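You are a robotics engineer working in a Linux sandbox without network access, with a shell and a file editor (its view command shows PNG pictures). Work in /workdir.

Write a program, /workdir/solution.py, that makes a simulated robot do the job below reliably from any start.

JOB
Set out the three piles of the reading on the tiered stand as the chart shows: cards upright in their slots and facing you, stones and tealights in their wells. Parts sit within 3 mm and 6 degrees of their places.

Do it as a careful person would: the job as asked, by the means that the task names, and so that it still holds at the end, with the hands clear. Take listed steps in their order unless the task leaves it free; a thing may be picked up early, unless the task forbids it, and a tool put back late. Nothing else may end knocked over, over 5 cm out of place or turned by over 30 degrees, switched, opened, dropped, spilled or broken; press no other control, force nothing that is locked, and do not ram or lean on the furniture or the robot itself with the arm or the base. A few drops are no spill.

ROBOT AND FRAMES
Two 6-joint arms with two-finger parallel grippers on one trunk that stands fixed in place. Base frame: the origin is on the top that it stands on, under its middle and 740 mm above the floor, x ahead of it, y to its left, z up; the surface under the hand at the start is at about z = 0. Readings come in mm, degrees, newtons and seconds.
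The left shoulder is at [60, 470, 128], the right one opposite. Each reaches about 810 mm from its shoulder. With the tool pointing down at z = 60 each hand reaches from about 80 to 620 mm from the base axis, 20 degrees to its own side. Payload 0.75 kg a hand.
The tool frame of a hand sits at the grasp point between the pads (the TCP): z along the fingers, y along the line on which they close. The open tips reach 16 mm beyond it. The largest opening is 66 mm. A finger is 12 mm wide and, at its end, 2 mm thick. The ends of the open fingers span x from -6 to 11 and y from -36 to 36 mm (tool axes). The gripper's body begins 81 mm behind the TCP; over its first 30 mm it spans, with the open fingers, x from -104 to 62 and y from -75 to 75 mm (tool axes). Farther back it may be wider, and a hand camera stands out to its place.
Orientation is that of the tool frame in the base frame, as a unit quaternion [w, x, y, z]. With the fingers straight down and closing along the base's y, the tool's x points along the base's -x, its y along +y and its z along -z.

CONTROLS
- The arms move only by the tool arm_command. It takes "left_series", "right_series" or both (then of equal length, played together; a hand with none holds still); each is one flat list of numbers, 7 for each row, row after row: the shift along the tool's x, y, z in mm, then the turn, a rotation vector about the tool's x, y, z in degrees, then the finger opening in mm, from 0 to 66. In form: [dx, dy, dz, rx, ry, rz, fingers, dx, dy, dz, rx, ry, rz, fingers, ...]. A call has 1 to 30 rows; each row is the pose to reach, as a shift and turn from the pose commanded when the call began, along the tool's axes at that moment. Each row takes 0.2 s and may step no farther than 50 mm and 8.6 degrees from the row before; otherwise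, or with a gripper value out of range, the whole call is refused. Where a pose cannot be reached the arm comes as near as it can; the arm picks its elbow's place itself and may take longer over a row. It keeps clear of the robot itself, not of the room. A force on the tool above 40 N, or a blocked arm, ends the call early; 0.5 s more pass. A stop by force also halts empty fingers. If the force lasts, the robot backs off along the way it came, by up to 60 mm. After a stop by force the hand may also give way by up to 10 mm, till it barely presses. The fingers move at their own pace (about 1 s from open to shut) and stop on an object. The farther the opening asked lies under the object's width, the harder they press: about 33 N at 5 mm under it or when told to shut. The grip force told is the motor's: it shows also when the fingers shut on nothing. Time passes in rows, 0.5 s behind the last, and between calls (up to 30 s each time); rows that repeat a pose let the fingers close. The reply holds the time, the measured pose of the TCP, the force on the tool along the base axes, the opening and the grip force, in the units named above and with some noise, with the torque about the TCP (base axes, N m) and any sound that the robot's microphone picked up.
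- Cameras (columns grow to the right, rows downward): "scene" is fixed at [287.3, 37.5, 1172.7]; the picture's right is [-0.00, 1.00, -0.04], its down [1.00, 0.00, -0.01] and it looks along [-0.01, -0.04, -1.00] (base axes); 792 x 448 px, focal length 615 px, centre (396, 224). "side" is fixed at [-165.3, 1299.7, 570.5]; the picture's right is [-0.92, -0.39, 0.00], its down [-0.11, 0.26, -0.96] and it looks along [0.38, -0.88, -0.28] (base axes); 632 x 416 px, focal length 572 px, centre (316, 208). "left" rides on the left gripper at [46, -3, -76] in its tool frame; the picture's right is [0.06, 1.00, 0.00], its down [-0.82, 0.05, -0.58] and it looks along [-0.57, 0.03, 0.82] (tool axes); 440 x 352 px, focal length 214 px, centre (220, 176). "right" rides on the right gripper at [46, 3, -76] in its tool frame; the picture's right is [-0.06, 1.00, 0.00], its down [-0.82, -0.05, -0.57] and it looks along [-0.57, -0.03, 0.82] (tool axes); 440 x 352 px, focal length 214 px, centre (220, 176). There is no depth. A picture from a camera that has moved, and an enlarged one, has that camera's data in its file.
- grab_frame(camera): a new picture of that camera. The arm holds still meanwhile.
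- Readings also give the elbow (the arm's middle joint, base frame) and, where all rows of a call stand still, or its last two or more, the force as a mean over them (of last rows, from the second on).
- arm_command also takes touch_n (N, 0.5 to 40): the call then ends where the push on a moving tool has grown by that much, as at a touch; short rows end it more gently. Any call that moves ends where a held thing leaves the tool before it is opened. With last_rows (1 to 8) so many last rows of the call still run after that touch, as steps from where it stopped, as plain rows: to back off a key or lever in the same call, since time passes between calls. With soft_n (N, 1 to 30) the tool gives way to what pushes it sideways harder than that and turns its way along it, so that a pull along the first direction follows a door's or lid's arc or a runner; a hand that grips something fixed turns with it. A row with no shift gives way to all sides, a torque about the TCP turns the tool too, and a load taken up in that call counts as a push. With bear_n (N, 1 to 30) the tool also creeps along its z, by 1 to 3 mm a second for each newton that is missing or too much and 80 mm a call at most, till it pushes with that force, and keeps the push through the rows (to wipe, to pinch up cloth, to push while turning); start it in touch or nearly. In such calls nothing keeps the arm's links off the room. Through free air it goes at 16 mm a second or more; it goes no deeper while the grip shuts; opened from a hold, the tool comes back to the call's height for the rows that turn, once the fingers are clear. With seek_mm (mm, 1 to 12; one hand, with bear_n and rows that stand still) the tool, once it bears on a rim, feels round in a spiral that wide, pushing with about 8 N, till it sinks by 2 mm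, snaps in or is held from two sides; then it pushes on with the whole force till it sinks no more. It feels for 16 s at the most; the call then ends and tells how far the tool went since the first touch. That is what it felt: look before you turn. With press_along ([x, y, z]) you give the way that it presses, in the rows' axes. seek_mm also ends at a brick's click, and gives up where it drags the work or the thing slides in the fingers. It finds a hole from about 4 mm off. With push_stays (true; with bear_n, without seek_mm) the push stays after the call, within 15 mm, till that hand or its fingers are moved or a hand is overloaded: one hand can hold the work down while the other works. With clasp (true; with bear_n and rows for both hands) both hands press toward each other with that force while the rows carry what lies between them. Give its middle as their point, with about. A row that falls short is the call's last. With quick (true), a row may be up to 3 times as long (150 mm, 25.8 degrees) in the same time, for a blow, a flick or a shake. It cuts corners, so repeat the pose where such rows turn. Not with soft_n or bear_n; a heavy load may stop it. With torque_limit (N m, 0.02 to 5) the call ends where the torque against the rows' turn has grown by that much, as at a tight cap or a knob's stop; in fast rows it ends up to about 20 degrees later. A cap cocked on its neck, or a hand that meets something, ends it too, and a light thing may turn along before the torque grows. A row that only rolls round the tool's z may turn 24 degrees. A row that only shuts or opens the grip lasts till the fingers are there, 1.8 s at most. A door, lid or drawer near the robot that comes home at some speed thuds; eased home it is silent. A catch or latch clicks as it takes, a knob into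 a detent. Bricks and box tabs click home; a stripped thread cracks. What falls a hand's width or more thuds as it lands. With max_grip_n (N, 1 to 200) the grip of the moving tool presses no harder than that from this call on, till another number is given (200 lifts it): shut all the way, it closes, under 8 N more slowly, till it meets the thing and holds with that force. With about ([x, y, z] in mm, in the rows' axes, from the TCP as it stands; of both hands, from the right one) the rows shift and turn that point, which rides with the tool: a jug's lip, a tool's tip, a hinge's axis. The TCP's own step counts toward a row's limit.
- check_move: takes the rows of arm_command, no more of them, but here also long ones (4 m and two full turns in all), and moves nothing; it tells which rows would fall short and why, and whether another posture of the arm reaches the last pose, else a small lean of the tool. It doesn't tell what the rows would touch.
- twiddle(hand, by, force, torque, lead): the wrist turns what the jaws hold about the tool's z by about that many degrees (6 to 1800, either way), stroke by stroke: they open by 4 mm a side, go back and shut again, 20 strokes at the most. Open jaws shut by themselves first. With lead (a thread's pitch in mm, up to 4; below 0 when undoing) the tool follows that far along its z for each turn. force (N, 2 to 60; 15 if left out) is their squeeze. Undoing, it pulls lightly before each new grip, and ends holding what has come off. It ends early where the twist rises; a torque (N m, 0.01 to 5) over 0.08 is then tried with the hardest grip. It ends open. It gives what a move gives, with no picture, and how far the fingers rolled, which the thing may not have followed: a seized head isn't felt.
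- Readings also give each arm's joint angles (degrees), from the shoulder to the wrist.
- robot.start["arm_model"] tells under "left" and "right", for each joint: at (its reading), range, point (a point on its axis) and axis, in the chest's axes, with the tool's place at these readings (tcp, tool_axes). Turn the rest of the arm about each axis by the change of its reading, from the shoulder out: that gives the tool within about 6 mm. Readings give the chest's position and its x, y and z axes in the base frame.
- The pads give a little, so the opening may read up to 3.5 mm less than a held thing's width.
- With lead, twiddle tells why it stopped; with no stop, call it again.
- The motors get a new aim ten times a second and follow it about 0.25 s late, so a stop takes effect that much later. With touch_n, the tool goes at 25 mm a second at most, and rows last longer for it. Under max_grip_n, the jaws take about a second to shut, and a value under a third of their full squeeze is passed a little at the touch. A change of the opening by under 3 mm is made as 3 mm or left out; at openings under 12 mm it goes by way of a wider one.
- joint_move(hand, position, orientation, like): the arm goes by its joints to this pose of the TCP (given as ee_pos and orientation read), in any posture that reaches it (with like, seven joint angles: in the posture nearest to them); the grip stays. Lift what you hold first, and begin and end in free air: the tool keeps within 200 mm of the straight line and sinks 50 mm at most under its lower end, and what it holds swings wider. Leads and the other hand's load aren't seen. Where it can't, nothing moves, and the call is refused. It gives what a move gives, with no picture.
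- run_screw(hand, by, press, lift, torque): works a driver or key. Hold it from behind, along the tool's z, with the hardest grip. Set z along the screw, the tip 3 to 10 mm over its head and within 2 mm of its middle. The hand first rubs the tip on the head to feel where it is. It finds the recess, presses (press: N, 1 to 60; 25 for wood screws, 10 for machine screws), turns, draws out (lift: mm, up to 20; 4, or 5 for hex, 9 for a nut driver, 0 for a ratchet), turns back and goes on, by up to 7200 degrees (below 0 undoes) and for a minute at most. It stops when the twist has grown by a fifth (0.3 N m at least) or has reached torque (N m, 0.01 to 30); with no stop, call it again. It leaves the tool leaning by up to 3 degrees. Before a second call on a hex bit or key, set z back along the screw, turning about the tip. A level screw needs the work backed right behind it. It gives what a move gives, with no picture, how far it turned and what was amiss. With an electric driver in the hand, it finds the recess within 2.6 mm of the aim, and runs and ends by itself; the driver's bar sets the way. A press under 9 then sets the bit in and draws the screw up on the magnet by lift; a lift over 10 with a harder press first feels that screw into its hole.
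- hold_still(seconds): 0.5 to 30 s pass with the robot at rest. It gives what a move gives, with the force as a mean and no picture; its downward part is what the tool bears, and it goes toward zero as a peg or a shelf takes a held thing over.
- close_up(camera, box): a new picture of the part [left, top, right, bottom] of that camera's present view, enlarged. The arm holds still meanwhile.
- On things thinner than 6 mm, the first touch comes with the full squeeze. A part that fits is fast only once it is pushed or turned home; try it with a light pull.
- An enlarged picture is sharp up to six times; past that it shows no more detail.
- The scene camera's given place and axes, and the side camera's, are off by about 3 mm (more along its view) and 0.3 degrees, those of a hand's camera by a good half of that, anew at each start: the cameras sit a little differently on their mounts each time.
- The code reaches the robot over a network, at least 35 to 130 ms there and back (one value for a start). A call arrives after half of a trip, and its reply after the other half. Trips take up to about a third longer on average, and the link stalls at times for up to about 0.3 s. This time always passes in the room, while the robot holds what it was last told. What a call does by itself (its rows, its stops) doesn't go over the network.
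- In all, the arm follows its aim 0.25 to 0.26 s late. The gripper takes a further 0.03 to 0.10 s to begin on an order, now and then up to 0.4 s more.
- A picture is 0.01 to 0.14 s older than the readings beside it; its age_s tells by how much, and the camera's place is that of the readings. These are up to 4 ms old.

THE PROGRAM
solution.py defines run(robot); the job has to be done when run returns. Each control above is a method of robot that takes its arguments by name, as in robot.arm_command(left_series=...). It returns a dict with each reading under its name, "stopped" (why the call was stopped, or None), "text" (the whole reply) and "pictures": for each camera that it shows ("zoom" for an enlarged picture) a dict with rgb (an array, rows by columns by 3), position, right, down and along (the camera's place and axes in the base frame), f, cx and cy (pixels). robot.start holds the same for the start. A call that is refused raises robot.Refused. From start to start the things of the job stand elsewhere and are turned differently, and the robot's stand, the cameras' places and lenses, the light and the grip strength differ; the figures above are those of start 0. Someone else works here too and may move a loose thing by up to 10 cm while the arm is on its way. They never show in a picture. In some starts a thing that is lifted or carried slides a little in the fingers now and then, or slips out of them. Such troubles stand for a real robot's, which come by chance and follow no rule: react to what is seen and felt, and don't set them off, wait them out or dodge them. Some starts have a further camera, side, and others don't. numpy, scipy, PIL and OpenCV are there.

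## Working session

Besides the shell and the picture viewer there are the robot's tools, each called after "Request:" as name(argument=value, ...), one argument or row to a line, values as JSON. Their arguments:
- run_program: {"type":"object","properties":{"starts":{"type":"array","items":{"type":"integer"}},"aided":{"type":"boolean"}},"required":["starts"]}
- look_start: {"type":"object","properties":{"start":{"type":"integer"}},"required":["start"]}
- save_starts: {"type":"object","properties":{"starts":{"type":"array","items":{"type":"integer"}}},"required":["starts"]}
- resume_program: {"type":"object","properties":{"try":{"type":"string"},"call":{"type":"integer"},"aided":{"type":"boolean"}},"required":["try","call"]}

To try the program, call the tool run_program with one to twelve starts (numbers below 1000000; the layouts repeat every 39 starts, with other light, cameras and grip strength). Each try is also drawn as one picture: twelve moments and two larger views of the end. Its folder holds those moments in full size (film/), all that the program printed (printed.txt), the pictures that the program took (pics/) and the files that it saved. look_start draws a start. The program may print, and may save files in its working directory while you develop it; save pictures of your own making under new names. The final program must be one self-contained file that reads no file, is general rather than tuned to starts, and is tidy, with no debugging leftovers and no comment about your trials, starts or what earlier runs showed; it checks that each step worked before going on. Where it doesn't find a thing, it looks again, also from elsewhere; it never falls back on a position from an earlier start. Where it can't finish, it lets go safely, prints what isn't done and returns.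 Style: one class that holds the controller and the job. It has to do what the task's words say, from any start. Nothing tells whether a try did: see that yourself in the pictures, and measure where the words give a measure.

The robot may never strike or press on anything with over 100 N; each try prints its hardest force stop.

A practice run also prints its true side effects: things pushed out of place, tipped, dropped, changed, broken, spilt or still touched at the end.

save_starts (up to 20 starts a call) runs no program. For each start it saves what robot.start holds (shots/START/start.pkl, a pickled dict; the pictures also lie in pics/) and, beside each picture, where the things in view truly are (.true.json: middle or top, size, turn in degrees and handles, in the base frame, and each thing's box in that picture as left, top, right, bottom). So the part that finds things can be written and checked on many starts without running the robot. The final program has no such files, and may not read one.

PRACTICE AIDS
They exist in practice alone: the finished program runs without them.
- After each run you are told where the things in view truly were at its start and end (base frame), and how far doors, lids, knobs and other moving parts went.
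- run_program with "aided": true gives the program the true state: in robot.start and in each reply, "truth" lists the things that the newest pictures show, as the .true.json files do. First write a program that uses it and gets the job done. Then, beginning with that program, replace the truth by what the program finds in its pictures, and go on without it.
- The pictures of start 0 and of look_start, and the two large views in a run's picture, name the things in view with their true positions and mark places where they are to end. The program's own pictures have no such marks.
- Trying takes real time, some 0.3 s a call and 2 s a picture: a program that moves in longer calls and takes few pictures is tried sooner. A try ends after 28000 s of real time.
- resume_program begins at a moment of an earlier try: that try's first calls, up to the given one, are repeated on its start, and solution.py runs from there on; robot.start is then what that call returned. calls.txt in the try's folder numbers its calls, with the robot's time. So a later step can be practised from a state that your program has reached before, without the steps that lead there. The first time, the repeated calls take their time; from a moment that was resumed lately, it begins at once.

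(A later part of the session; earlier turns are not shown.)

```bash
cd /workdir && cat src/f_handle.py src/g_job.py
```

```text
    # ---- planning a carry

    def slot(self, step, pile):
        x = STEP_START + (step + 0.5) * STEP_DEPTH
        return Record(pose=self.stand @ frame((x, PILE_YS[pile], STEP_TOPS[step] - SLOT_DEPTH)),
                      depth=SLOT_DEPTH)

    def well(self, kind, pile):
        well = WELLS[kind]
        return Record(pose=self.stand @ frame((WELL_X, PILE_YS[pile] + well.y,
                                               TRAY_TOP - well.depth)), depth=well.depth)

    def stopovers(self, thing):
        """Free places where a thing can be set down, to be taken again in another way."""
        if thing.kind == "card":
            stops = [self.slot(step, pile) for step in range(3) for pile in range(3)]
            stops += [Record(pose=rack, depth=RACK_DEPTH) for rack in self.racks]
        else:
            stops, (radius, _, half) = [], HALF_SIZES[thing.kind]
            for x, y, level in [(-160, y, 0) for y in (-130, 0, 130)] + [
                    (0, y, MAT_TOP) for y in (-238, 238)]:
                spot = place(self.stand, (x, y, level))
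                poses = [pose_about(thing.kind, spot + half * UP)]
                if thing.kind == "stone":
                    poses += [pose_about(thing.kind, spot + radius * UP, axes[:, 0])
                              for axes in turn(2, np.arange(0, 360, 45))]
                stops += [Record(pose=pose, depth=0.0) for pose in poses]
        return [stop for stop in stops if self.vacant(thing, stop)]

    def vacant(self, thing, target):
        middle = np.array([[(*middle_of(thing.kind, target.pose), 0)]])
        return clearance(middle, self.loose([thing]))[0] > (14 if target.depth else 40)

    @staticmethod
    def grips(kind):
        """Tool poses in a thing's frame, and a cost for each."""
        if kind == "card":
            tilt, yaw, across = [a.ravel() for a in np.meshgrid(
                np.arange(-50, 51, 10), (-90, 90), (-28, -14, 0, 14, 28))]
        else:
            tilt = np.arange(-120, 121, 7.5) if kind == "stone" else np.arange(-45, 46, 7.5)
            yaw = across = 0 * tilt
        axes = pointing_down(yaw, tilt)
        pads = np.c_[0 * across, across, 0 * across + GRIP_HEIGHT[kind]]
        return frame(pads - axes @ PAD, axes), np.abs(across) / 40

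    def reach_costs(self, arm, thing, pose, grips, width, rise):
        """Cost and tool pose of each grip on a thing at a pose, for each spin about its axis."""
        spins = frame(axes=turn(2, np.arange(0, 360, 360 if thing.kind == "card" else 15)))
        tools = pose @ spins[:, None] @ grips
        rises = np.array([0, 0.35, 1])[:, None, None, None] * rise * UP
        q = inverse(arm.shoulder, shifted(tools[None], rises))
        slant, askew = angle_between(tools[..., :3, 2], -UP), np.abs(tools[..., 2, 1])
        usable = in_range(q).all(0) & (np.ptp(q, axis=0).max(-1) < 30) & (slant < 70) & (askew < 0.5)
        gap = np.full(usable.shape, -1.0)
        if usable.any():
            hand = gripper_balls(width, 6.0)
            balls = arm_balls(arm.shoulder, q[:, usable].reshape(-1, 6), hand)
            gap[usable] = clearance(balls[:, :-3], self.obstacles([thing])).reshape(3, -1).min(0)
        q = q[2]
        cost = (np.maximum(0, 7 - gap) ** 2 / 6 + np.maximum(0, 55 - q[..., 2]) ** 2 / 300
                + np.maximum(0, 40 - q[..., 4]) / 12 + (q[..., 3] / 90) ** 2
                + (q[..., 5] / 170) ** 6 + 8 * askew + (slant / 48) ** 2)
        return np.where(gap > 0.8, cost, np.inf), tools

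    def put_costs(self, arm, thing, target, grips):
        lift = min(target.depth, 6)
        costs, tools = self.reach_costs(arm, thing, shifted(target.pose, lift * UP), grips,
                                        LET_GO_WIDTHS[thing.kind], target.depth + PUT_RISE - lift)
        return costs, shifted(tools, -lift * UP)

    def plan(self, thing):
        """The next leg of a thing's best way to its goal: the arm, the grip and the target."""
        grips, own_costs = self.grips(thing.kind)
        picks = [self.reach_costs(arm, thing, thing.pose, grips, OPEN_WIDTHS[thing.kind],
                                  PICK_RISE)
                 for arm in self.arms]

        def costs_at(target):
            return np.array([self.put_costs(arm, thing, target, grips)[0].min(0)
                             for arm in self.arms])

        def leg(target, put_costs):
            costs = own_costs + np.array([costs.min(0) for costs, _ in picks]) + put_costs
            which, grip = np.unravel_index(costs.argmin(), costs.shape)
            spin = picks[which][0][:, grip].argmin()
            return Record(cost=costs.min(), arm=self.arms[which], target=target,
                          grip=invert(thing.pose) @ picks[which][1][spin, grip])

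        at_goal = costs_at(thing.goal)
        legs = [leg(thing.goal, at_goal)]
        if legs[0].cost > STOPOVER_COST:
            for stop in self.stopovers(thing):
                at_stop = costs_at(stop)
                legs.append(leg(stop, at_stop + STOPOVER_COST + (own_costs + at_stop + at_goal).min()))
        best = min(legs, key=lambda leg: leg.cost)
        return best if np.isfinite(best.cost) else None

    # ---- taking a thing

    def holding(self, arm):
        if arm.held.kind == "card":
            return arm.width < 4 and arm.squeeze > 1.12 * arm.idle_squeeze
        width = 2 * HALF_SIZES[arm.held.kind][0]
        return width - 7 < arm.width < width + 5

    def fit_near(self, view, part, pose, spread):
        """The fit of a part that is right before a hand's camera, or None."""
        self.classify(view)
        inside = paint(np.zeros(view.classes.shape, np.uint8), view,
                       place(pose, ring_points(part.kind)), 1) > 0
        own = inside & coloured_like(view, part)
        if own.sum() <= 0.2 * inside.sum():
            return None
        set_likeness(view, np.median(view.colours[own], axis=0))
        fit = fit_outline(part.kind, [Record(**{**vars(view), "balls": ()})], pose, spread,
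                          self.blockers([part]), 2 * spread[0])
        self.fitted("near", view, part, fit)
        return fit if fit.share > 0.35 else None

    def pick(self, arm, thing, grip):
        """Take a thing and lift it clear."""
        self.park(self.other(arm))
        if thing.kind == "card":
            self.measure_card(arm, thing)
        self.travel(arm, inverse(arm.shoulder, shifted(thing.pose @ grip, PICK_RISE * UP)),
                    OPEN_WIDTHS[thing.kind])
        if thing.kind != "card":
            self.aim_at(arm, thing)
        tool = thing.pose @ grip
        thing.exact = False
        self.glide(arm, tool, 10.0)
        self.trim(arm, tool, PAD, 1.0)
        inside = invert(arm.tool) @ thing.pose
        self.set_fingers(arm, 0.0)
        arm.held, arm.grip = thing, invert(squared(thing.kind, inside))
        self.stage("shut", arm)
        if not self.holding(arm):
            raise Trouble(f"the fingers have missed {thing.name}")
        self.relax(arm)
        self.glide(arm, shifted(arm.tool, PICK_RISE * UP), 10.0)
        self.follow_stand()

    def stage(self, *what):
        pass

    def aim_at(self, arm, part):
        """From just above a part, make sure that it is there and take aim once more."""
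        middle = middle_of(part.kind, part.pose)
        view = self.zoom(arm, box_corners(middle, 34), 2.0)
        fit = self.fit_near(view, part, part.pose, (4, 4, 4, 1, 1, 1))
        if fit is not None:
            step = on_level(view, project(view, middle_of(part.kind, fit.pose)), middle[2]) - middle
            if np.linalg.norm(step) < 9:
                part.pose = shifted(part.pose, step)
                return
        part.exact = False
        raise Trouble(f"{part.name} has been moved")

    # ---- setting a thing down

    def post_watcher(self, arm, target):
        """Bring the other hand's camera to where it sees a card go into a slot."""
        watcher = self.other(arm)
        points = place(target.pose, [(-3, y, z) for y in (-40, 0, 40) for z in (22, 70, 110, 150)])
        wishes = self.ahead(*[(1, arm.side * across, -down) for across, down in (
            (1.3, 1.0), (1.0, 0.9), (1.7, 1.3), (1.3, 1.6), (0.7, 1.0), (1.0, 1.8), (0.3, 1.2))])
        return watcher if self.face(watcher, points, wishes, (280, 320, 250, 370)) else None

    def gauge(self, arm, watcher):
        """Measure how the load hangs in the hand, and where it is against the stand."""
        thing, pose = arm.held, arm.tool @ invert(arm.grip)
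        if not self.holding(arm):
            raise Trouble(f"{thing.name} has slipped")
        if watcher is None:
            return
        view = self.look(watcher)
        if thing.kind == "card":
            pose = self.fit_card(view, thing, pose, (4, 8, 6, 4, 0.8, 0.8), 16)
            if pose is not None:
                pose = shifted(pose, self.ahead((0, SIDE_VIEW_BIAS * arm.side, 0))[0])
                arm.grip = arm.aim = invert(pose) @ arm.tool
        else:
            firm, loose = [self.fit_near(view, thing, pose, spread) for spread in (
                (1.2, 1.2, 1.2, 0.7, 0.7, 0.01), (5, 5, 5, 10, 10, 0.01))]
            fit = loose if loose and (not firm or loose.count > firm.count + 12) else firm
            pose = pose if fit is None else fit.pose
            before = invert(view.pose) @ pose
            self.steady(view, 0.3, [thing_solid(thing.kind, pose, 2.0)])
            arm.grip, arm.aim = invert(pose) @ arm.tool, invert(view.pose @ before) @ arm.tool
        self.stage("gauged", arm)

    def hover(self, arm, watcher, pose):
        """Bring the load to a pose, correcting by sight."""
        for _ in range(4):
            self.glide(arm, pose @ arm.aim, 10.0)
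            self.gauge(arm, watcher)
            miss = difference(pose, arm.tool @ invert(arm.aim))
            if np.linalg.norm(miss[:2]) < 3.5 and np.linalg.norm(miss[3:5]) < 2:
                return
        if np.linalg.norm(miss[:3]) > 10:
            self.relax(arm)
            raise Trouble(f"something is in the way of {arm.held.name}")

    def lower(self, arm, pose, depth):
        """Lower the load till it bears; whether it has gone in, rather than on the rim.
        A card's foot is eased against the near wall of its slot on the way."""
        tool, foot = pose @ arm.aim, invert(arm.aim)[:3, 3]

        def height():
            return place(arm.tool, foot)[2] - pose[2, 3]

        def lag():
            return (arm.tool - forward(arm.shoulder, arm.goal))[2, 3]

        self.shift(arm, (depth + 3.5 - height()) * UP)
        self.trim(arm, tool, foot, 0.6)
        free, entry, aside = lag(), None, None
        for _ in range(16):
            before = height()
            self.shift(arm, -3.5 * UP, 0.0 if aside is None else aside)
            inside = height() < min(0.55 * depth, 5) or not depth
            self.stage("down", arm, height(), lag() - free)
            stalled = before - height() < 1.3 and lag() - free > (3.5 if inside else 7)
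            if stalled or lag() - free > 10 or height() < -10:
                break
            if arm.held.kind == "card" and height() < depth - 4:
                entry = arm.tool if entry is None else entry
                aside = self.wrist_step(arm, shifted(entry, -3 * pose[:3, 0]), foot, 0.9)
        self.relax(arm)
        return inside

    def stand_up(self, arm, watcher, card, seat):
        """Tip a card that leans back between the open fingers upright; whether it is.

        Its slot leaves a card room to lean too far, and it stays up only if it is quite
        plumb.  With its foot at the near wall, that wall stops it just there.
        """
        tip = np.array([1.0, 0.0, FINGERTIP])
        off = place(invert(seat) @ arm.tool, tip)[0]
        self.trim(arm, shifted(arm.tool, (-2.8 - off) * seat[:3, 0]), tip, 0.6)
        for width in (12.0, 9.5, 7.0, 4.5):
            self.set_fingers(arm, width, LET_GO_WIDTHS["card"])
            if watcher is not None:
                self.see_card(watcher, card)
            self.stage("toss", arm, card, seat, width, place(invert(seat) @ arm.tool, tip)[0])
            if not card.exact or difference(seat, card.pose)[4] < 0.9:
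                break
        return not card.exact or -0.35 < difference(seat, card.pose)[4] < 0.9

    def put(self, arm, target):
        """Set the load down in a place, let go and draw back."""
        thing, arm.aim = arm.held, arm.grip
        costs, tools = self.put_costs(arm, thing, target, arm.grip[None])
        if not np.isfinite(costs.min()):
            raise Trouble(f"there is no way to set {thing.name} down as it is held")
        seat = tools[costs.argmin(), 0] @ invert(arm.grip)
        pose = seat @ frame(axes=turn(1, 2.0 * (thing.kind == "card")))
        self.travel(arm, inverse(arm.shoulder,
                                 shifted(pose @ arm.grip, (target.depth + PUT_RISE) * UP)))
        watcher = self.post_watcher(arm, target) if thing.kind == "card" else arm
        self.gauge(arm, watcher)
        for x, y in SEARCH:
            trial = shifted(pose, self.ahead((x, y, 0))[0])
            self.hover(arm, watcher, shifted(trial, (target.depth + 10) * UP))
            if self.lower(arm, trial, target.depth):
                break
            self.shift(arm, 8 * UP)
        else:
            self.shift(arm, PUT_RISE * UP)
            raise Trouble(f"{thing.name} does not go in")
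        self.stage("seated", arm)
        self.set_fingers(arm, LET_GO_WIDTHS[thing.kind])
        arm.held, thing.pose, thing.let_go = None, seat, self.time
        if thing.kind == "card":
            thing.plumb = self.stand_up(arm, watcher, thing, seat)
        self.glide(arm, shifted(arm.tool, PICK_RISE * UP))
        if thing.kind == "card" and watcher is not None:
            self.see_card(watcher, thing)
        self.stage("off", arm, thing)

    # ---- the job

    def in_place(self, thing):
        """Whether a thing has been seen to sit in its slot or well."""
        if thing.pose is None or not thing.exact:
            return False
        miss = middle_of(thing.kind, thing.pose) - middle_of(thing.kind, thing.goal.pose)
        tilt = angle_between(thing.pose[:3, 2], UP)
        return np.linalg.norm(miss) < 3 and tilt < (1.5 if thing.kind == "card" else 6)

    def locate(self, thing):
        """Make sure that a thing's exact pose is known."""
        if thing.kind == "card":
            if thing.pose is None:
                raise Trouble(f"{thing.name} is not to be seen")
            if not thing.exact:
                arm = self.nearest_arm(thing.pose)
                self.park(self.other(arm))
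                self.measure_card(arm, thing)
            return
        if thing.pose is None:
            for arm in self.arms:
                self.park(arm)
            self.find_parts()
        if thing.pose is None:
            thing.false_leads.clear()
            raise Trouble(f"{thing.name} is not to be seen")
        if not thing.exact:
            self.measure_part(thing)

    def nearest_arm(self, pose):
        return min(self.arms, key=lambda arm: np.linalg.norm(arm.shoulder - pose[:3, 3]))

    def carry(self, thing, leg):
        """Take a thing along one leg; if it will not go there, set it down elsewhere."""
        arm = leg.arm
        try:
            self.pick(arm, thing, leg.grip)
            stops = sorted(self.stopovers(thing),
                           key=lambda stop: np.linalg.norm((stop.pose - thing.pose)[:3, 3]))
            for target in (leg.target, leg.target, *stops):
                try:
                    return self.put(arm, target)
                except Trouble as trouble:
                    if arm.held is None or not self.holding(arm):
                        raise
                    print(trouble)
        finally:
            self.free_hand(arm)

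    def free_hand(self, arm):
        """After a mishap, open an empty hand and draw it back."""
        if arm.adrift:
            self.anchor(arm)
        if arm.held is not None:
            thing, arm.held = arm.held, None
            thing.exact = False
            self.stage("lost", arm, thing)
            self.set_fingers(arm, OPEN_WIDTHS[thing.kind])
            self.glide(arm, shifted(arm.tool, PICK_RISE * UP))

    def bring(self, thing):
        """Bring a thing to its place, leg by leg, and see that it sits there."""
        for _ in range(6):
            unseen = thing.pose is None
            try:
                self.locate(thing)
                thing.done = thing.plumb and self.in_place(thing)
                leg = None if thing.done or not self.vacant(thing, thing.goal) else self.plan(thing)
                self.stage("plan", leg, thing)
                if leg is None:
                    return
                self.carry(thing, leg)
            except Trouble as trouble:
                print(trouble)
                if unseen and thing.pose is None:
                    return

    def in_turn(self):
        """What is left to do: the parts first, then the cards, the longest reach first."""
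        def rank(thing):
            if thing.pose is None:
                return 2, 0
            if thing.kind != "card":
                return 0, thing.pose[0, 3]
            return 1, -np.linalg.norm((self.nearest_arm(thing.pose).shoulder
                                       - thing.goal.pose[:3, 3])[:2])

        return sorted((thing for thing in self.things if not thing.done), key=rank)

    def inspect(self):
        """Look once more at all that has been set down, when it has had time to settle."""
        for arm in self.arms:
            self.park(arm)
        self.follow_stand()
        placed = sorted((thing for thing in self.things if thing.done),
                        key=lambda thing: (thing.kind == "card", thing.let_go))
        for thing in placed:
            thing.exact = False
        for thing in placed:
            while thing.kind == "card" and self.time < thing.let_go + SETTLING_TIME:
                self.take(self.robot.hold_still(seconds=30))
            try:
                self.locate(thing)
            except Trouble as trouble:
                print(trouble)
            thing.done = self.in_place(thing)
            self.stage("plan", None, thing)

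    def lay_out(self):
        try:
            self.survey()
            for _ in range(4):
                for thing in self.in_turn():
                    self.bring(thing)
                self.inspect()
                if not self.in_turn():
                    break
        except (Trouble, self.robot.Refused) as trouble:
            print(f"Giving up: {trouble}")
        for arm in self.arms:
            try:
                self.park(arm)
            except (Trouble, self.robot.Refused) as trouble:
                print(trouble)
        left = [thing.name for thing in self.in_turn()] if self.things else ["the whole reading"]
        print("Not done: " + ", ".join(left) if left else "The reading is set out.")


def run(robot):
    Reading(robot).lay_out()
```

```bash
cd /workdir && cat src/a_geom.py src/b_edges.py
```

```text
"""Set out a three-pile card reading on the tiered stand, as its chart shows.

Lengths are in mm and angles in degrees.  A pose is a 4 x 4 matrix in the base
frame.  Joint angles run from the shoulder to the tool and are the true ones,
that is, the readings plus the offsets found by looking at the stand.
"""

from functools import partial
from itertools import product
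from types import SimpleNamespace as Record

import cv2
import numpy as np
from scipy.linalg import block_diag
from scipy.optimize import least_squares, linear_sum_assignment
from scipy.sparse.csgraph import dijkstra
from scipy.spatial.transform import Rotation

# The stand, in its own frame: origin on the table under its middle.
MAT_TOP, MAT_FRONT, MAT_BACK, MAT_HALF_WIDTH = 9.0, -121.0, 164.0, 410.0
STAND_FRONT, STAND_BACK, STAND_HALF_WIDTH = -102.9, 103.1, 182.7
TRAY_TOP = 27.0
STEP_START, STEP_DEPTH = -24.0, 42.0
STEP_TOPS, STEP_NAMES = (33.0, 58.0, 83.0), ("low", "middle", "top")
PILE_YS = (118.0, 0.0, -118.0)
SLOT_HALF_LENGTH, SLOT_DEPTH = 50.0, 16.0
WELL_X = -64.7
WELLS = {"stone": Record(y=31.0, radius=15.2, depth=8.0),
         "tealight": Record(y=-26.9, radius=20.8, depth=5.0)}

# The loose things, in their own frames: origin in the middle of the foot.
CARD_WIDTH, CARD_HEIGHT = 97.0, 142.0
RACK_FLOOR, RACK_DEPTH = 11.0, 18.0
PRINT_SCALE = np.array([1.0, 0.99, 0.99])
HALF_SIZES = {"card": (0.5, CARD_WIDTH / 2, CARD_HEIGHT / 2),
              "stone": (14.5, 14.5, 21.0), "tealight": (19.5, 19.5, 7.5)}
# Radius and height of the rings that outline a stone, and the wax of a tealight.
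PROFILES = {"stone": [(13.1, 0), (14.1, 1.5), (14.4, 6), (14.6, 14), (14.6, 21), (13.4, 27),
                      (12.1, 32), (9.0, 37), (6.3, 40.5), (3.5, 42)],
            "tealight": [(18.2, 14.3)]}
# Redness and blueness, against the grey mat, of the parts and of what lies around them.
PART_COLOURS = {("green", "stone"): (-0.39, -0.33), ("pink", "stone"): (0.18, 0.02),
                ("blue", "stone"): (-0.12, 0.55), ("yellow", "tealight"): (0.13, -1.07),
                ("teal", "tealight"): (-0.91, -0.04), ("pink", "tealight"): (0.62, 0.30)}
OTHER_COLOURS = [(0.0, 0.0), (0.08, -0.15), (0.16, -0.31), (0.34, -0.41), (0.3, -0.25),
                 (0.55, -0.45), (0.2, -0.5)]

# The chart, in its own frame: origin in the middle of its lower edge.
CHART_WIDTH, CHART_HEIGHT, CHART_LEAN = 421.0, 302.0, 30.2
CHART_COLUMNS, CHART_ROWS = (117.5, 1.0, -115.5), (89.8, 157.5, 225.1)
THUMBNAIL_SIZE = np.array([0.0, 42.8, 63.3])
CHART_SPOTS = {"stone": (-2.0, 36.0), "tealight": (-57.0, 36.0)}

# The arms.
UPPER_ARM, ELBOW_SET, FOREARM, HAND = 305.94, 11.31, 300.0, 199.75
JOINT_LOW = np.array([-120.0, -70.0, 30.0, -150.0, 12.0, -168.0])
JOINT_HIGH = np.array([120.0, 64.0, 160.0, 150.0, 116.0, 168.0])
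WIDEST = 66.0
UP = np.array([0.0, 0.0, 1.0])


class Trouble(Exception):
    """A step did not work out."""


# --------------------------------------------------------------------------
# Frames

def turn(axis, angle):
    """Rotation matrices about the x (0), y (1) or z (2) axis."""
    angle = np.radians(angle)
    matrix = np.zeros(np.shape(angle) + (3, 3))
    i, j = (axis + 1) % 3, (axis + 2) % 3
    matrix[..., axis, axis] = 1
    matrix[..., i, i] = matrix[..., j, j] = np.cos(angle)
    matrix[..., j, i] = np.sin(angle)
    matrix[..., i, j] = -np.sin(angle)
    return matrix


def heading(pose):
    return np.degrees(np.arctan2(pose[1, 0], pose[0, 0]))


def rotation(vector):
    return Rotation.from_rotvec(vector, degrees=True).as_matrix()


def rotation_vector(matrix):
    return Rotation.from_matrix(matrix).as_rotvec(degrees=True)


def frame(origin=(0, 0, 0), axes=np.eye(3)):
    origin, axes = np.asarray(origin, float), np.asarray(axes, float)
    pose = np.zeros(np.broadcast_shapes(origin.shape[:-1], axes.shape[:-2]) + (4, 4))
    pose[..., :3, :3], pose[..., :3, 3], pose[..., 3, 3] = axes, origin, 1
    return pose


def invert(pose):
    return np.linalg.inv(pose)


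def place(pose, points):
    """Points of a pose's frame, in the frame that the pose is given in."""
    return np.asarray(points, float) @ pose[:3, :3].T + pose[:3, 3]


def shifted(pose, shift):
    return frame(pose[..., :3, 3] + shift, pose[..., :3, :3])


def nudged(pose, change):
    """A pose shifted and turned along its own axes by six numbers."""
    return pose @ frame(change[:3], rotation(change[3:]))


def difference(pose, other):
    """The six numbers by which pose is nudged to give other."""
    step = invert(pose) @ other
    return np.r_[step[:3, 3], rotation_vector(step[:3, :3])]


def unit(vectors):
    vectors = np.asarray(vectors, float)
    return vectors / (np.linalg.norm(vectors, axis=-1, keepdims=True) + 1e-12)


def angle_between(a, b):
    return np.degrees(np.arccos(np.clip((unit(a) * unit(b)).sum(-1), -1, 1)))


def swing(a, b):
    """The least rotation that takes direction a to direction b."""
    return rotation(unit(np.cross(a, b)) * angle_between(a, b)[..., None])


def pointing_down(yaw, tilt=0.0):
    """Tool axes for fingers that point down, tilted about their closing line."""
    return turn(2, yaw) @ turn(1, 180.0 + np.asarray(tilt))


# --------------------------------------------------------------------------
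# Arm kinematics

def linkage(shoulder, q):
    """Elbow, wrist and tool pose for joint angles of shape (..., 6)."""
    base = turn(2, q[..., 0])
    elbow = shoulder + UPPER_ARM * (base @ turn(1, q[..., 1] + ELBOW_SET))[..., 2]
    forearm = base @ turn(1, q[..., 1] + q[..., 2] - 90)
    wrist = elbow + FOREARM * forearm[..., 0]
    axes = forearm @ turn(0, q[..., 3]) @ turn(1, q[..., 4] + 90) @ turn(2, q[..., 5])
    return elbow, wrist, frame(wrist + HAND * axes[..., 2], axes)


def forward(shoulder, q):
    return linkage(shoulder, q)[2]


def inverse(shoulder, tool):
    """Joint angles, elbow up and wrist bent down, for tool poses."""
    reach = tool[..., :3, 3] - HAND * tool[..., :3, 2] - shoulder
    out, up = np.hypot(reach[..., 0], reach[..., 1]), reach[..., 2]
    span = np.hypot(out, up)
    cosine = (UPPER_ARM ** 2 + span ** 2 - FOREARM ** 2) / (2 * UPPER_ARM * span)
    upper = np.arctan2(out, up) - np.arccos(np.clip(cosine, -1, 1))
    dip = np.degrees(np.arctan2(UPPER_ARM * np.cos(upper) - up, out - UPPER_ARM * np.sin(upper)))
    base = np.degrees(np.arctan2(reach[..., 1], reach[..., 0]))
    lift = np.degrees(upper) - ELBOW_SET
    hand = np.swapaxes(turn(2, base) @ turn(1, dip), -1, -2) @ tool[..., :3, :3] @ turn(1, -90.0)
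    wrist = np.degrees([np.arctan2(hand[..., 1, 0], -hand[..., 2, 0]),
                        np.arccos(np.clip(hand[..., 0, 0], -1, 1)),
                        np.arctan2(hand[..., 0, 1], hand[..., 0, 2])])
    return np.stack([base, lift, dip + 90 - lift, *wrist], axis=-1)


def in_range(q):
    return ((q >= JOINT_LOW) & (q <= JOINT_HIGH)).all(-1)


def shoulder_load(q):
    """Gravity's torque on the shoulder, as a share of that at full stretch."""
    upper = np.sin(np.radians(q[..., 1] + ELBOW_SET))
    lower = np.cos(np.radians(q[..., 1] + q[..., 2] - 90))
    hand = forward(np.zeros(3), q * [0, 1, 1, 1, 1, 1])[..., 0, 2]
    return 0.585 * upper + 0.355 * lower + 0.06 * hand


def joint_loads(q):
    """Gravity's torque on each joint, as a share of its most, less its usual share."""
    roll, pitch = np.radians(q[..., 3]), np.radians(q[..., 4])
    dip = np.radians(q[..., 1] + q[..., 2] - 90)
    loads = np.zeros(q.shape)
    loads[..., 1] = shoulder_load(q) - 0.7
    loads[..., 2] = np.cos(dip) - 0.8
    loads[..., 3] = -np.cos(dip) * np.sin(roll) * np.sin(pitch)
    loads[..., 4] = np.cos(dip) * np.cos(roll) * np.cos(pitch) - np.sin(dip) * np.sin(pitch)
    return loads


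def droop(q):
    """How far each joint comes to rest from its command, friction aside."""
    sag = np.zeros(q.shape)
    sag[..., 1] = 1.6 * shoulder_load(q) + 0.08
    sag[..., 2] = 0.5
    sag[..., 4] = 0.1
    return sag


def friction(q):
    """How far each joint trails its command."""
    lag = np.zeros(q.shape) + [0.3, 0.0, 0.38, 0.11, 0.11, 0.18]
    lag[..., 1] = 0.15 + 0.75 * np.abs(shoulder_load(q))
    return lag


# --------------------------------------------------------------------------
# Bodies: the robot is a set of balls (x, y, z, radius), the room a set of solids.

def gripper_balls(width, padding=0.0):
    """The fingers, and the body of the gripper grown by padding."""
    fingers, body = [], [(53, 0, -78, 15), (-5, 0, -112, 32), (-42, 0, -112, 22),
                         (0, 0, -150, 30), (0, 0, -195, 34)]
    for side in (-1, 1):
        for z in (14.5, 10, 4, -4, -14, -27, -42, -58):
            back = min(16 - z, 56)
            radius, half = max(1.5, 1 + 0.195 * back), 6 + 0.3 * back
            fingers += [(x + 1, side * (width / 2 + radius), z, radius)
                        for x in (radius - half, 0, half - radius)]
        body += [(x, side * y, -84, 16) for x in (-8, 8) for y in (12, 37, 62)]
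        body += [(x, side * 12, z, 13) for x in (-95, -66) for z in (-101, -124)]
    return np.vstack([fingers, np.add(body, [0, 0, 0, padding])])


def thing_balls(kind):
    if kind == "card":
        across = np.linspace(-0.5, 0.5, 8) * (CARD_WIDTH - 2)
        return np.array([(0, y, z, 1) for y in across
                         for z in np.linspace(1, CARD_HEIGHT - 1, 11)
                         if z < 2 or abs(y) == across[-1]])
    if kind == "stone":
        return np.array([(0, 0, 13, 14.5), (0, 0, 29, 13)], float)
    around = np.radians(np.arange(0, 360, 45))
    return np.array([(12 * np.cos(a), 12 * np.sin(a), 7.5, 7.5) for a in around])


def arm_balls(shoulder, q, hand_balls):
    """All balls of an arm for joint angles of shape (n, 6), as (n, balls, 4)."""
    elbow, wrist, tool = linkage(shoulder, q)
    along = np.linspace(0, 1, 7)[:-1, None]
    corner = shoulder + FOREARM * (turn(2, q[:, 0]) @ turn(1, q[:, 1]))[..., 2]
    centres = [hand_balls[:, :3] @ np.swapaxes(tool[:, :3, :3], 1, 2) + tool[:, None, :3, 3],
               elbow[:, None] + along * (wrist - elbow)[:, None], corner[:, None],
               elbow[:, None] + along[1:4] * (shoulder - elbow)[:, None]]
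    radii = np.r_[hand_balls[:, 3], [36] * 6, 56, [36] * 3]
    centres = np.concatenate(centres, axis=1)
    return np.dstack([centres, np.broadcast_to(radii, centres.shape[:2])])


def solid(pose, low, high, round_=False):
    """A box, or the cylinder within it, by two corners in a pose's frame."""
    low, high = np.asarray(low, float), np.asarray(high, float)
    return Record(pose=pose @ frame((low + high) / 2), half=(high - low) / 2, round=round_)


def thing_solid(kind, pose, slack=0.0):
    x, y, z = HALF_SIZES[kind]
    return solid(pose, (-x - slack, -y - slack, 0), (x + slack, y + slack, 2 * z + slack),
                 kind != "card")


def stand_solids(stand):
    solids = [solid(stand, (STAND_FRONT, -STAND_HALF_WIDTH, -20),
                    (STEP_START, STAND_HALF_WIDTH, TRAY_TOP))]
    for i, top in enumerate(STEP_TOPS):
        solids.append(solid(stand, (STEP_START + i * STEP_DEPTH, -STAND_HALF_WIDTH, -20),
                            (STEP_START + (i + 1) * STEP_DEPTH, STAND_HALF_WIDTH, top)))
    return solids


def clearance(balls, solids):
    """The least gap to any solid, for each set in balls of shape (n, balls, 4)."""
    gap = np.full(len(balls), 1e3)
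    centres, radii = balls[..., :3], balls[..., 3]
    low, high = centres.min((0, 1)), centres.max((0, 1))
    for body in solids:
        extent = np.abs(body.pose[:3, :3]) @ body.half + 80
        if (body.pose[:3, 3] + extent < low).any() or (body.pose[:3, 3] - extent > high).any():
            continue
        x, y, z = np.moveaxis(np.abs((centres - body.pose[:3, 3]) @ body.pose[:3, :3]), -1, 0)
        if body.round:
            out = [np.hypot(x, y) - body.half[0], z - body.half[2]]
        else:
            out = [x - body.half[0], y - body.half[1], z - body.half[2]]
        outside = np.sqrt(sum(np.maximum(part, 0) ** 2 for part in out))
        inside = np.minimum(np.maximum.reduce(out), 0)
        gap = np.minimum(gap, (outside + inside - radii).min(1))
    return gap


def ball_clearance(balls, others):
    """The least gap to the big balls of another arm."""
    mine, others = balls[:, balls[0, :, 3] > 10], others[others[:, 3] > 4]
    squares = ((mine[..., :3] ** 2).sum(-1)[..., None] + (others[:, :3] ** 2).sum(-1)
               - 2 * mine[..., :3] @ others[:, :3].T)
    return (np.sqrt(np.maximum(squares, 0)) - mine[..., 3:] - others[:, 3]).min((1, 2))


def hidden(eye, points, solids, balls=()):
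    """Which points a solid or a ball hides from the eye."""
    result = np.zeros(len(points), bool)
    for body in solids:
        local = invert(body.pose)
        start = place(local, points)
        ray = place(local, eye) - start + 1e-9
        half = np.where(body.half > 3, body.half - 2, body.half)
        a, b = (-half - start) / ray, (half - start) / ray
        enter, leave = np.minimum(a, b).max(1), np.maximum(a, b).min(1)
        result |= (enter < leave) & (leave > 0) & (enter < 1)
    if len(balls):
        centres, radii = balls[:, :3] - eye, 1.35 * balls[:, 3] + 1
        ahead = np.linalg.norm(centres, axis=1) > radii + 2
        centres, radii = centres[ahead], radii[ahead]
        length = np.linalg.norm(points - eye, axis=1, keepdims=True)
        along = (points - eye) @ centres.T / length
        near = (centres ** 2).sum(1) - along ** 2 < radii ** 2
        result |= (near & (along > 0) & (along < length)).any(1)
    return result


# --------------------------------------------------------------------------
# Pictures and edge models

# An edge is a fall in one of the first three tones, or else any step in colour.
BRIGHTNESS, WARMTH, LIKENESS, GREENNESS, CONTRAST = range(5)


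def make_view(picture, pose, balls):
    """A picture with its camera's pose and the robot's balls at that moment."""
    smooth = cv2.GaussianBlur(picture["rgb"].astype(np.float32), (0, 0), 0.7)
    logs = np.log(smooth + 8)
    tones = np.dstack([np.log(smooth.mean(2) + 8), 1.2 * (logs[..., 0] - logs[..., 2]),
                       np.zeros_like(logs[..., 0]), 3 * (logs[..., 1] - logs.mean(2))])
    return Record(rgb=smooth, tones=tones, pose=pose, balls=balls, f=picture["f"], zoom=1.0,
                  centre=np.array([picture["cx"], picture["cy"]]) - 0.5,
                  size=np.array(smooth.shape[1::-1]))


def given_pose(picture):
    left, _, right = np.linalg.svd(np.transpose([picture[k] for k in ("right", "down", "along")]))
    return frame(picture["position"], left @ right)


def project(view, points):
    local = (points - view.pose[:3, 3]) @ view.pose[:3, :3]
    return view.centre + view.f * local[..., :2] / np.maximum(local[..., 2:], 1e-3)


def rays(view, pixels):
    flat = (np.asarray(pixels, float) - view.centre) / view.f
    return unit(np.concatenate([flat, np.ones_like(flat[..., :1])], axis=-1) @ view.pose[:3, :3].T)


def on_level(view, pixels, z):
    """Where the rays through pixels meet the level z."""
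    eye, directions = view.pose[:3, 3], rays(view, pixels)
    return eye + directions * (z - eye[2]) / directions[..., 2:]


def sample(image, pixels):
    """The image at pixels of shape (rows, columns, 2)."""
    pixels = np.clip(pixels, -9, 9999).astype(np.float32)
    return cv2.remap(image, pixels[..., 0], pixels[..., 1], cv2.INTER_CUBIC,
                     borderMode=cv2.BORDER_REPLICATE)


def in_picture(view, points, border=3):
    pixels = project(view, points)
    return ((pixels > border) & (pixels < view.size - 1 - border)).all(-1)


def seen(view, points, solids=()):
    return in_picture(view, points) & ~hidden(view.pose[:3, 3], points, solids, view.balls)


def edge(a, b, dark, tone, step=8.0, trim=4.0):
    """Rows of point, direction, direction of the lower tone, and kind of tone."""
    a, b = np.array(a, float), np.array(b, float)
    length = np.linalg.norm(b - a)
    places = np.linspace(trim, length - trim, max(3, round(length / step)))
    return np.array([[*(a + unit(b - a) * s), *unit(b - a), *dark, tone] for s in places])


def moved_edges(pose, edges):
    axes = pose[:3, :3]
    return np.c_[place(pose, edges[:, :3]), edges[:, 3:6] @ axes.T, edges[:, 6:9] @ axes.T,
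                 edges[:, 9]]


def stand_edges():
    """Slots and wells are dark; the outline is warm wood against the grey mat."""
    edges, half, sides = [], SLOT_HALF_LENGTH, (-STAND_HALF_WIDTH, STAND_HALF_WIDTH)
    for i, top in enumerate(STEP_TOPS):
        start = STEP_START + i * STEP_DEPTH
        x = start + STEP_DEPTH / 2
        for y in PILE_YS:
            edges += [edge((x + dx, y - half, top + dz), (x + dx, y + half, top + dz),
                           (-np.sign(dx), 0, 0), BRIGHTNESS)
                      for dx, dz in ((1.4, -1.4), (-1.8, -0.6))]
            edges += [edge((x - 0.8, y + end, top - 2), (x + 1.2, y + end, top - 2),
                           (0, -np.sign(end), 0), BRIGHTNESS, trim=0.8) for end in (-half, half)]
        edges += [edge((start, y, top - 2.2), (start + STEP_DEPTH, y, top - 2.2),
                       (0, np.sign(y), 0), WARMTH, 4) for y in sides]
    edges += [edge((STAND_FRONT, y, TRAY_TOP - 2.2), (STEP_START, y, TRAY_TOP - 2.2),
                   (0, np.sign(y), 0), WARMTH, 4) for y in sides]
    edges += [edge((x, sides[0], z - 2.2), (x, sides[1], z - 2.2), (np.sign(x), 0, 0), WARMTH)
              for x, z in ((STAND_FRONT, TRAY_TOP), (STAND_BACK, STEP_TOPS[-1]))]
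    for y in PILE_YS:
        for well in WELLS.values():
            for axes in turn(2, np.arange(0, 360, 15)):
                point = (WELL_X, y + well.y, TRAY_TOP - 1.65) + well.radius * axes[:, 0]
                edges.append([[*point, *axes[:, 1], *-axes[:, 0], BRIGHTNESS]])
    return np.vstack(edges)


def lay_edges(view, edges, solids):
    """Pixels of the edges, their normals toward the lower tone, and which are seen."""
    points, eye = edges[:, :3], view.pose[:3, 3]
    pixels = project(view, points)
    along = unit(project(view, points + 0.5 * edges[:, 3:6]) - pixels)
    normals = along[:, ::-1] * [-1, 1]
    normals *= np.sign(((project(view, points + 0.5 * edges[:, 6:9]) - pixels) * normals)
                       .sum(1, keepdims=True))
    outline = (edges[:, 9] != WARMTH) | (((eye - points) * edges[:, 6:9]).sum(1) < -2)
    return pixels, normals, outline & seen(view, points, solids)


def match_edges(view, edges, solids, radius):
    """For each visible edge point, the nearest fitting step in the picture."""
    pixels, normals, shown = lay_edges(view, edges, solids)
    index = np.flatnonzero(shown)
    pixels, normals = pixels[index], normals[index]
    if not len(index):
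        return Record(index=index, pixels=pixels, normals=normals, weights=np.zeros(0))
    steps = np.arange(-radius - 1, radius + 1.01, 0.5)
    rows = np.arange(len(index))
    tones = sample(view.tones, pixels[:, None] + steps[:, None] * normals[:, None])
    falls, steps = tones[:, :-2] - tones[:, 2:], steps[1:-1]
    contrast = np.linalg.norm(falls[..., [BRIGHTNESS, WARMTH, GREENNESS]], axis=-1)
    falls = np.dstack([falls, 0.7 * contrast])[rows, :, edges[index, 9].astype(int)]
    best = (falls * np.exp(-0.5 * (steps / radius) ** 2))[:, 1:-1].argmax(1) + 1
    before, peak, after = (falls[rows, best + k] for k in (-1, 0, 1))
    curve = np.minimum(before - 2 * peak + after, -1e-6)
    offsets = steps[best] + 0.25 * np.clip((before - after) / curve, -2, 2)
    weights = np.clip((peak - 0.025) / 0.06, 0, 1) * (peak >= np.maximum(before, after) - 0.003)
    return Record(index=index, pixels=pixels + offsets[:, None] * normals, normals=normals,
                  weights=weights)


def fit_edges(views, model, pose, spread, radii, solids=(), tolerance=0.7, aim=1e-3, start=None):
    """Refine the pose of an edge model, searching each of the radii in turn.

    The model is an array of edges, or a function that gives one for a view and a
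    pose.  The pose may be off by about spread (six numbers), each camera's aim by
    about aim degrees.  The search begins at start, if that is given.
    """
    first, pose = pose, pose if start is None else start
    views = [Record(**vars(view)) for view in views]
    spread = np.r_[spread, np.repeat([np.radians(aim) * view.f for view in views], 2)]
    prior, shifts = np.diag(1 / spread ** 2), np.zeros(2 * len(views))
    for radius in radii:
        edges = [model(view, pose) if callable(model) else model for view in views]
        matches = [match_edges(view, moved_edges(pose, own), solids, radius)
                   for view, own in zip(views, edges)]
        weights = np.concatenate([match.weights for match in matches])
        normals = block_diag(*[match.normals for match in matches])

        def misses(at):
            return np.concatenate([
                ((project(view, place(at, own[match.index, :3])) - match.pixels)
                 * match.normals).sum(1) for view, own, match in zip(views, edges, matches)])

        for _ in range(4):
            miss = misses(pose)
            slopes = np.transpose([misses(nudged(pose, d)) - miss for d in 0.01 * np.eye(6)])
            slopes = np.hstack([slopes / 0.01, normals])
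            scale = max(0.6 * tolerance, radius / 4)
            trust = 2 * weights / tolerance ** 2 / (1 + (miss / scale) ** 2) ** 2
            information = slopes.T @ (slopes * trust[:, None])
            pull = slopes.T @ (trust * miss) + prior @ np.r_[difference(first, pose), shifts]
            step = -np.linalg.solve(information + prior, pull)
            pose, shifts = nudged(pose, step[:6]), shifts + step[6:]
            for view, shift in zip(views, step[6:].reshape(-1, 2)):
                view.centre = view.centre + shift
    good = (weights > 0.3) & (np.abs(miss) < tolerance)
    return Record(pose=pose, information=information[:6, :6], count=good.sum(),
                  share=good.sum() / max(len(good), 1))


def best_shift(view, edges, solids, reach):
    """The shift in pixels, up to reach, that lays the edges best on the picture."""
    if not hasattr(view, "slopes"):
        tones = cv2.GaussianBlur(view.tones, (0, 0), 0.8)
        slopes = np.stack([cv2.Sobel(tones, -1, 1, 0), cv2.Sobel(tones, -1, 0, 1)], axis=-1) / 8
        slopes /= np.linalg.norm(slopes, axis=-1, keepdims=True) + 0.04
        view.slopes = np.pad(slopes.transpose(2, 3, 0, 1), [(0, 0)] * 2 + [(60, 60)] * 2)
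    pixels, normals, shown = lay_edges(view, edges, solids)
    score = np.zeros((2 * reach + 1,) * 2, np.float32)
    for (u, v), normal, tone in zip(pixels[shown].round().astype(int) + 60, normals[shown],
                                    edges[shown, 9].astype(int)):
        patch = view.slopes[tone, :, v - reach:v + reach + 1, u - reach:u + reach + 1]
        score -= normal[0] * patch[0] + normal[1] * patch[1]
    v, u = np.unravel_index(score.argmax(), score.shape)
    return score.max(), np.array([u, v]) - reach


def resect(view, edges, solids, doubt):
    """The camera's true pose from known edges; its aim may be off by doubt degrees."""
    first, best = view.pose, (-np.inf, view.pose)
    aims = (-3, 0, 3) if doubt > 3 else (0,)
    rolls = np.arange(-doubt, doubt + 0.1, 1.5) if doubt > 1 else (0,)
    reach = int(min(12, 4 + 8 * doubt) * view.zoom)
    for change in product(aims, aims, rolls):
        view.pose = first @ frame(axes=rotation(change))
        score, (u, v) = best_shift(view, edges[::2], solids, reach)
        if score > best[0]:
            best = score, view.pose @ frame(axes=rotation(np.degrees([v, -u, 0]) / view.f))
    view.pose = guess = best[1]
    fit = fit_edges([view], moved_edges(invert(guess), edges), guess @ invert(first) @ guess,
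                    [6 * doubt] * 3 + [1.2 * doubt] * 3, (6, 4, 3, 2, 2)[int(doubt <= 1):], solids,
                    start=guess)
    view.pose = first
    fit.pose = guess @ invert(fit.pose) @ guess
    return fit


def plan_grid(xs, ys, z):
    x, y = np.meshgrid(xs, ys, indexing="ij")
    return np.dstack([x, y, np.full(x.shape, z)])


def find_stand(view):
    """The pose of the stand, a warm oblong on a grey mat, in a picture from above."""
    grid = plan_grid(np.arange(40, 640, 3.0), np.arange(-520, 520, 3.0), 45.0)
    warmth = sample(view.tones[..., WARMTH], project(view, grid))
    warmth = np.where(in_picture(view, grid), warmth, np.median(warmth)).astype(np.float32)
    local = plan_grid(np.arange(-171, 172, 3.0), np.arange(-240, 241, 3.0), 0.0)
    best = (-np.inf, None)
    for yaw in range(-20, 21, 2):
        x, y, _ = np.moveaxis(np.abs(local @ turn(2, yaw)), -1, 0)
        out = np.maximum(x + STAND_FRONT, y - STAND_HALF_WIDTH)
        inner, ring = (out < 0) & (out > -30), (out > 0) & (out < 24)
        contrast = cv2.filter2D(warmth, -1, inner / inner.sum() - ring / ring.sum())
        where = np.unravel_index(contrast.argmax(), contrast.shape)
        if contrast.max() > best[0]:
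            best = contrast.max(), frame(grid[where] * [1, 1, 0], turn(2, yaw))
    rough, edges, best = best[1], stand_edges(), (-np.inf, None)
    size = (view.pose[2, 3] - 45) / view.f
    for yaw in np.arange(-4, 4.1, 1.0):
        pose = rough @ frame(axes=turn(2, yaw))
        score, shift = best_shift(view, moved_edges(pose, edges), stand_solids(pose),
                                  int(24 / size))
        if score > best[0]:
            best = score, shifted(pose, size * (view.pose[:3, :2] @ shift) * [1, 1, 0])
    fit = fit_edges([view], edges, best[1], (10, 10, 6, 0.4, 0.4, 2), (4, 3, 2, 2),
                    stand_solids(best[1]))
    return frame(fit.pose[:3, 3] * [1, 1, 0], turn(2, heading(fit.pose))), fit
```

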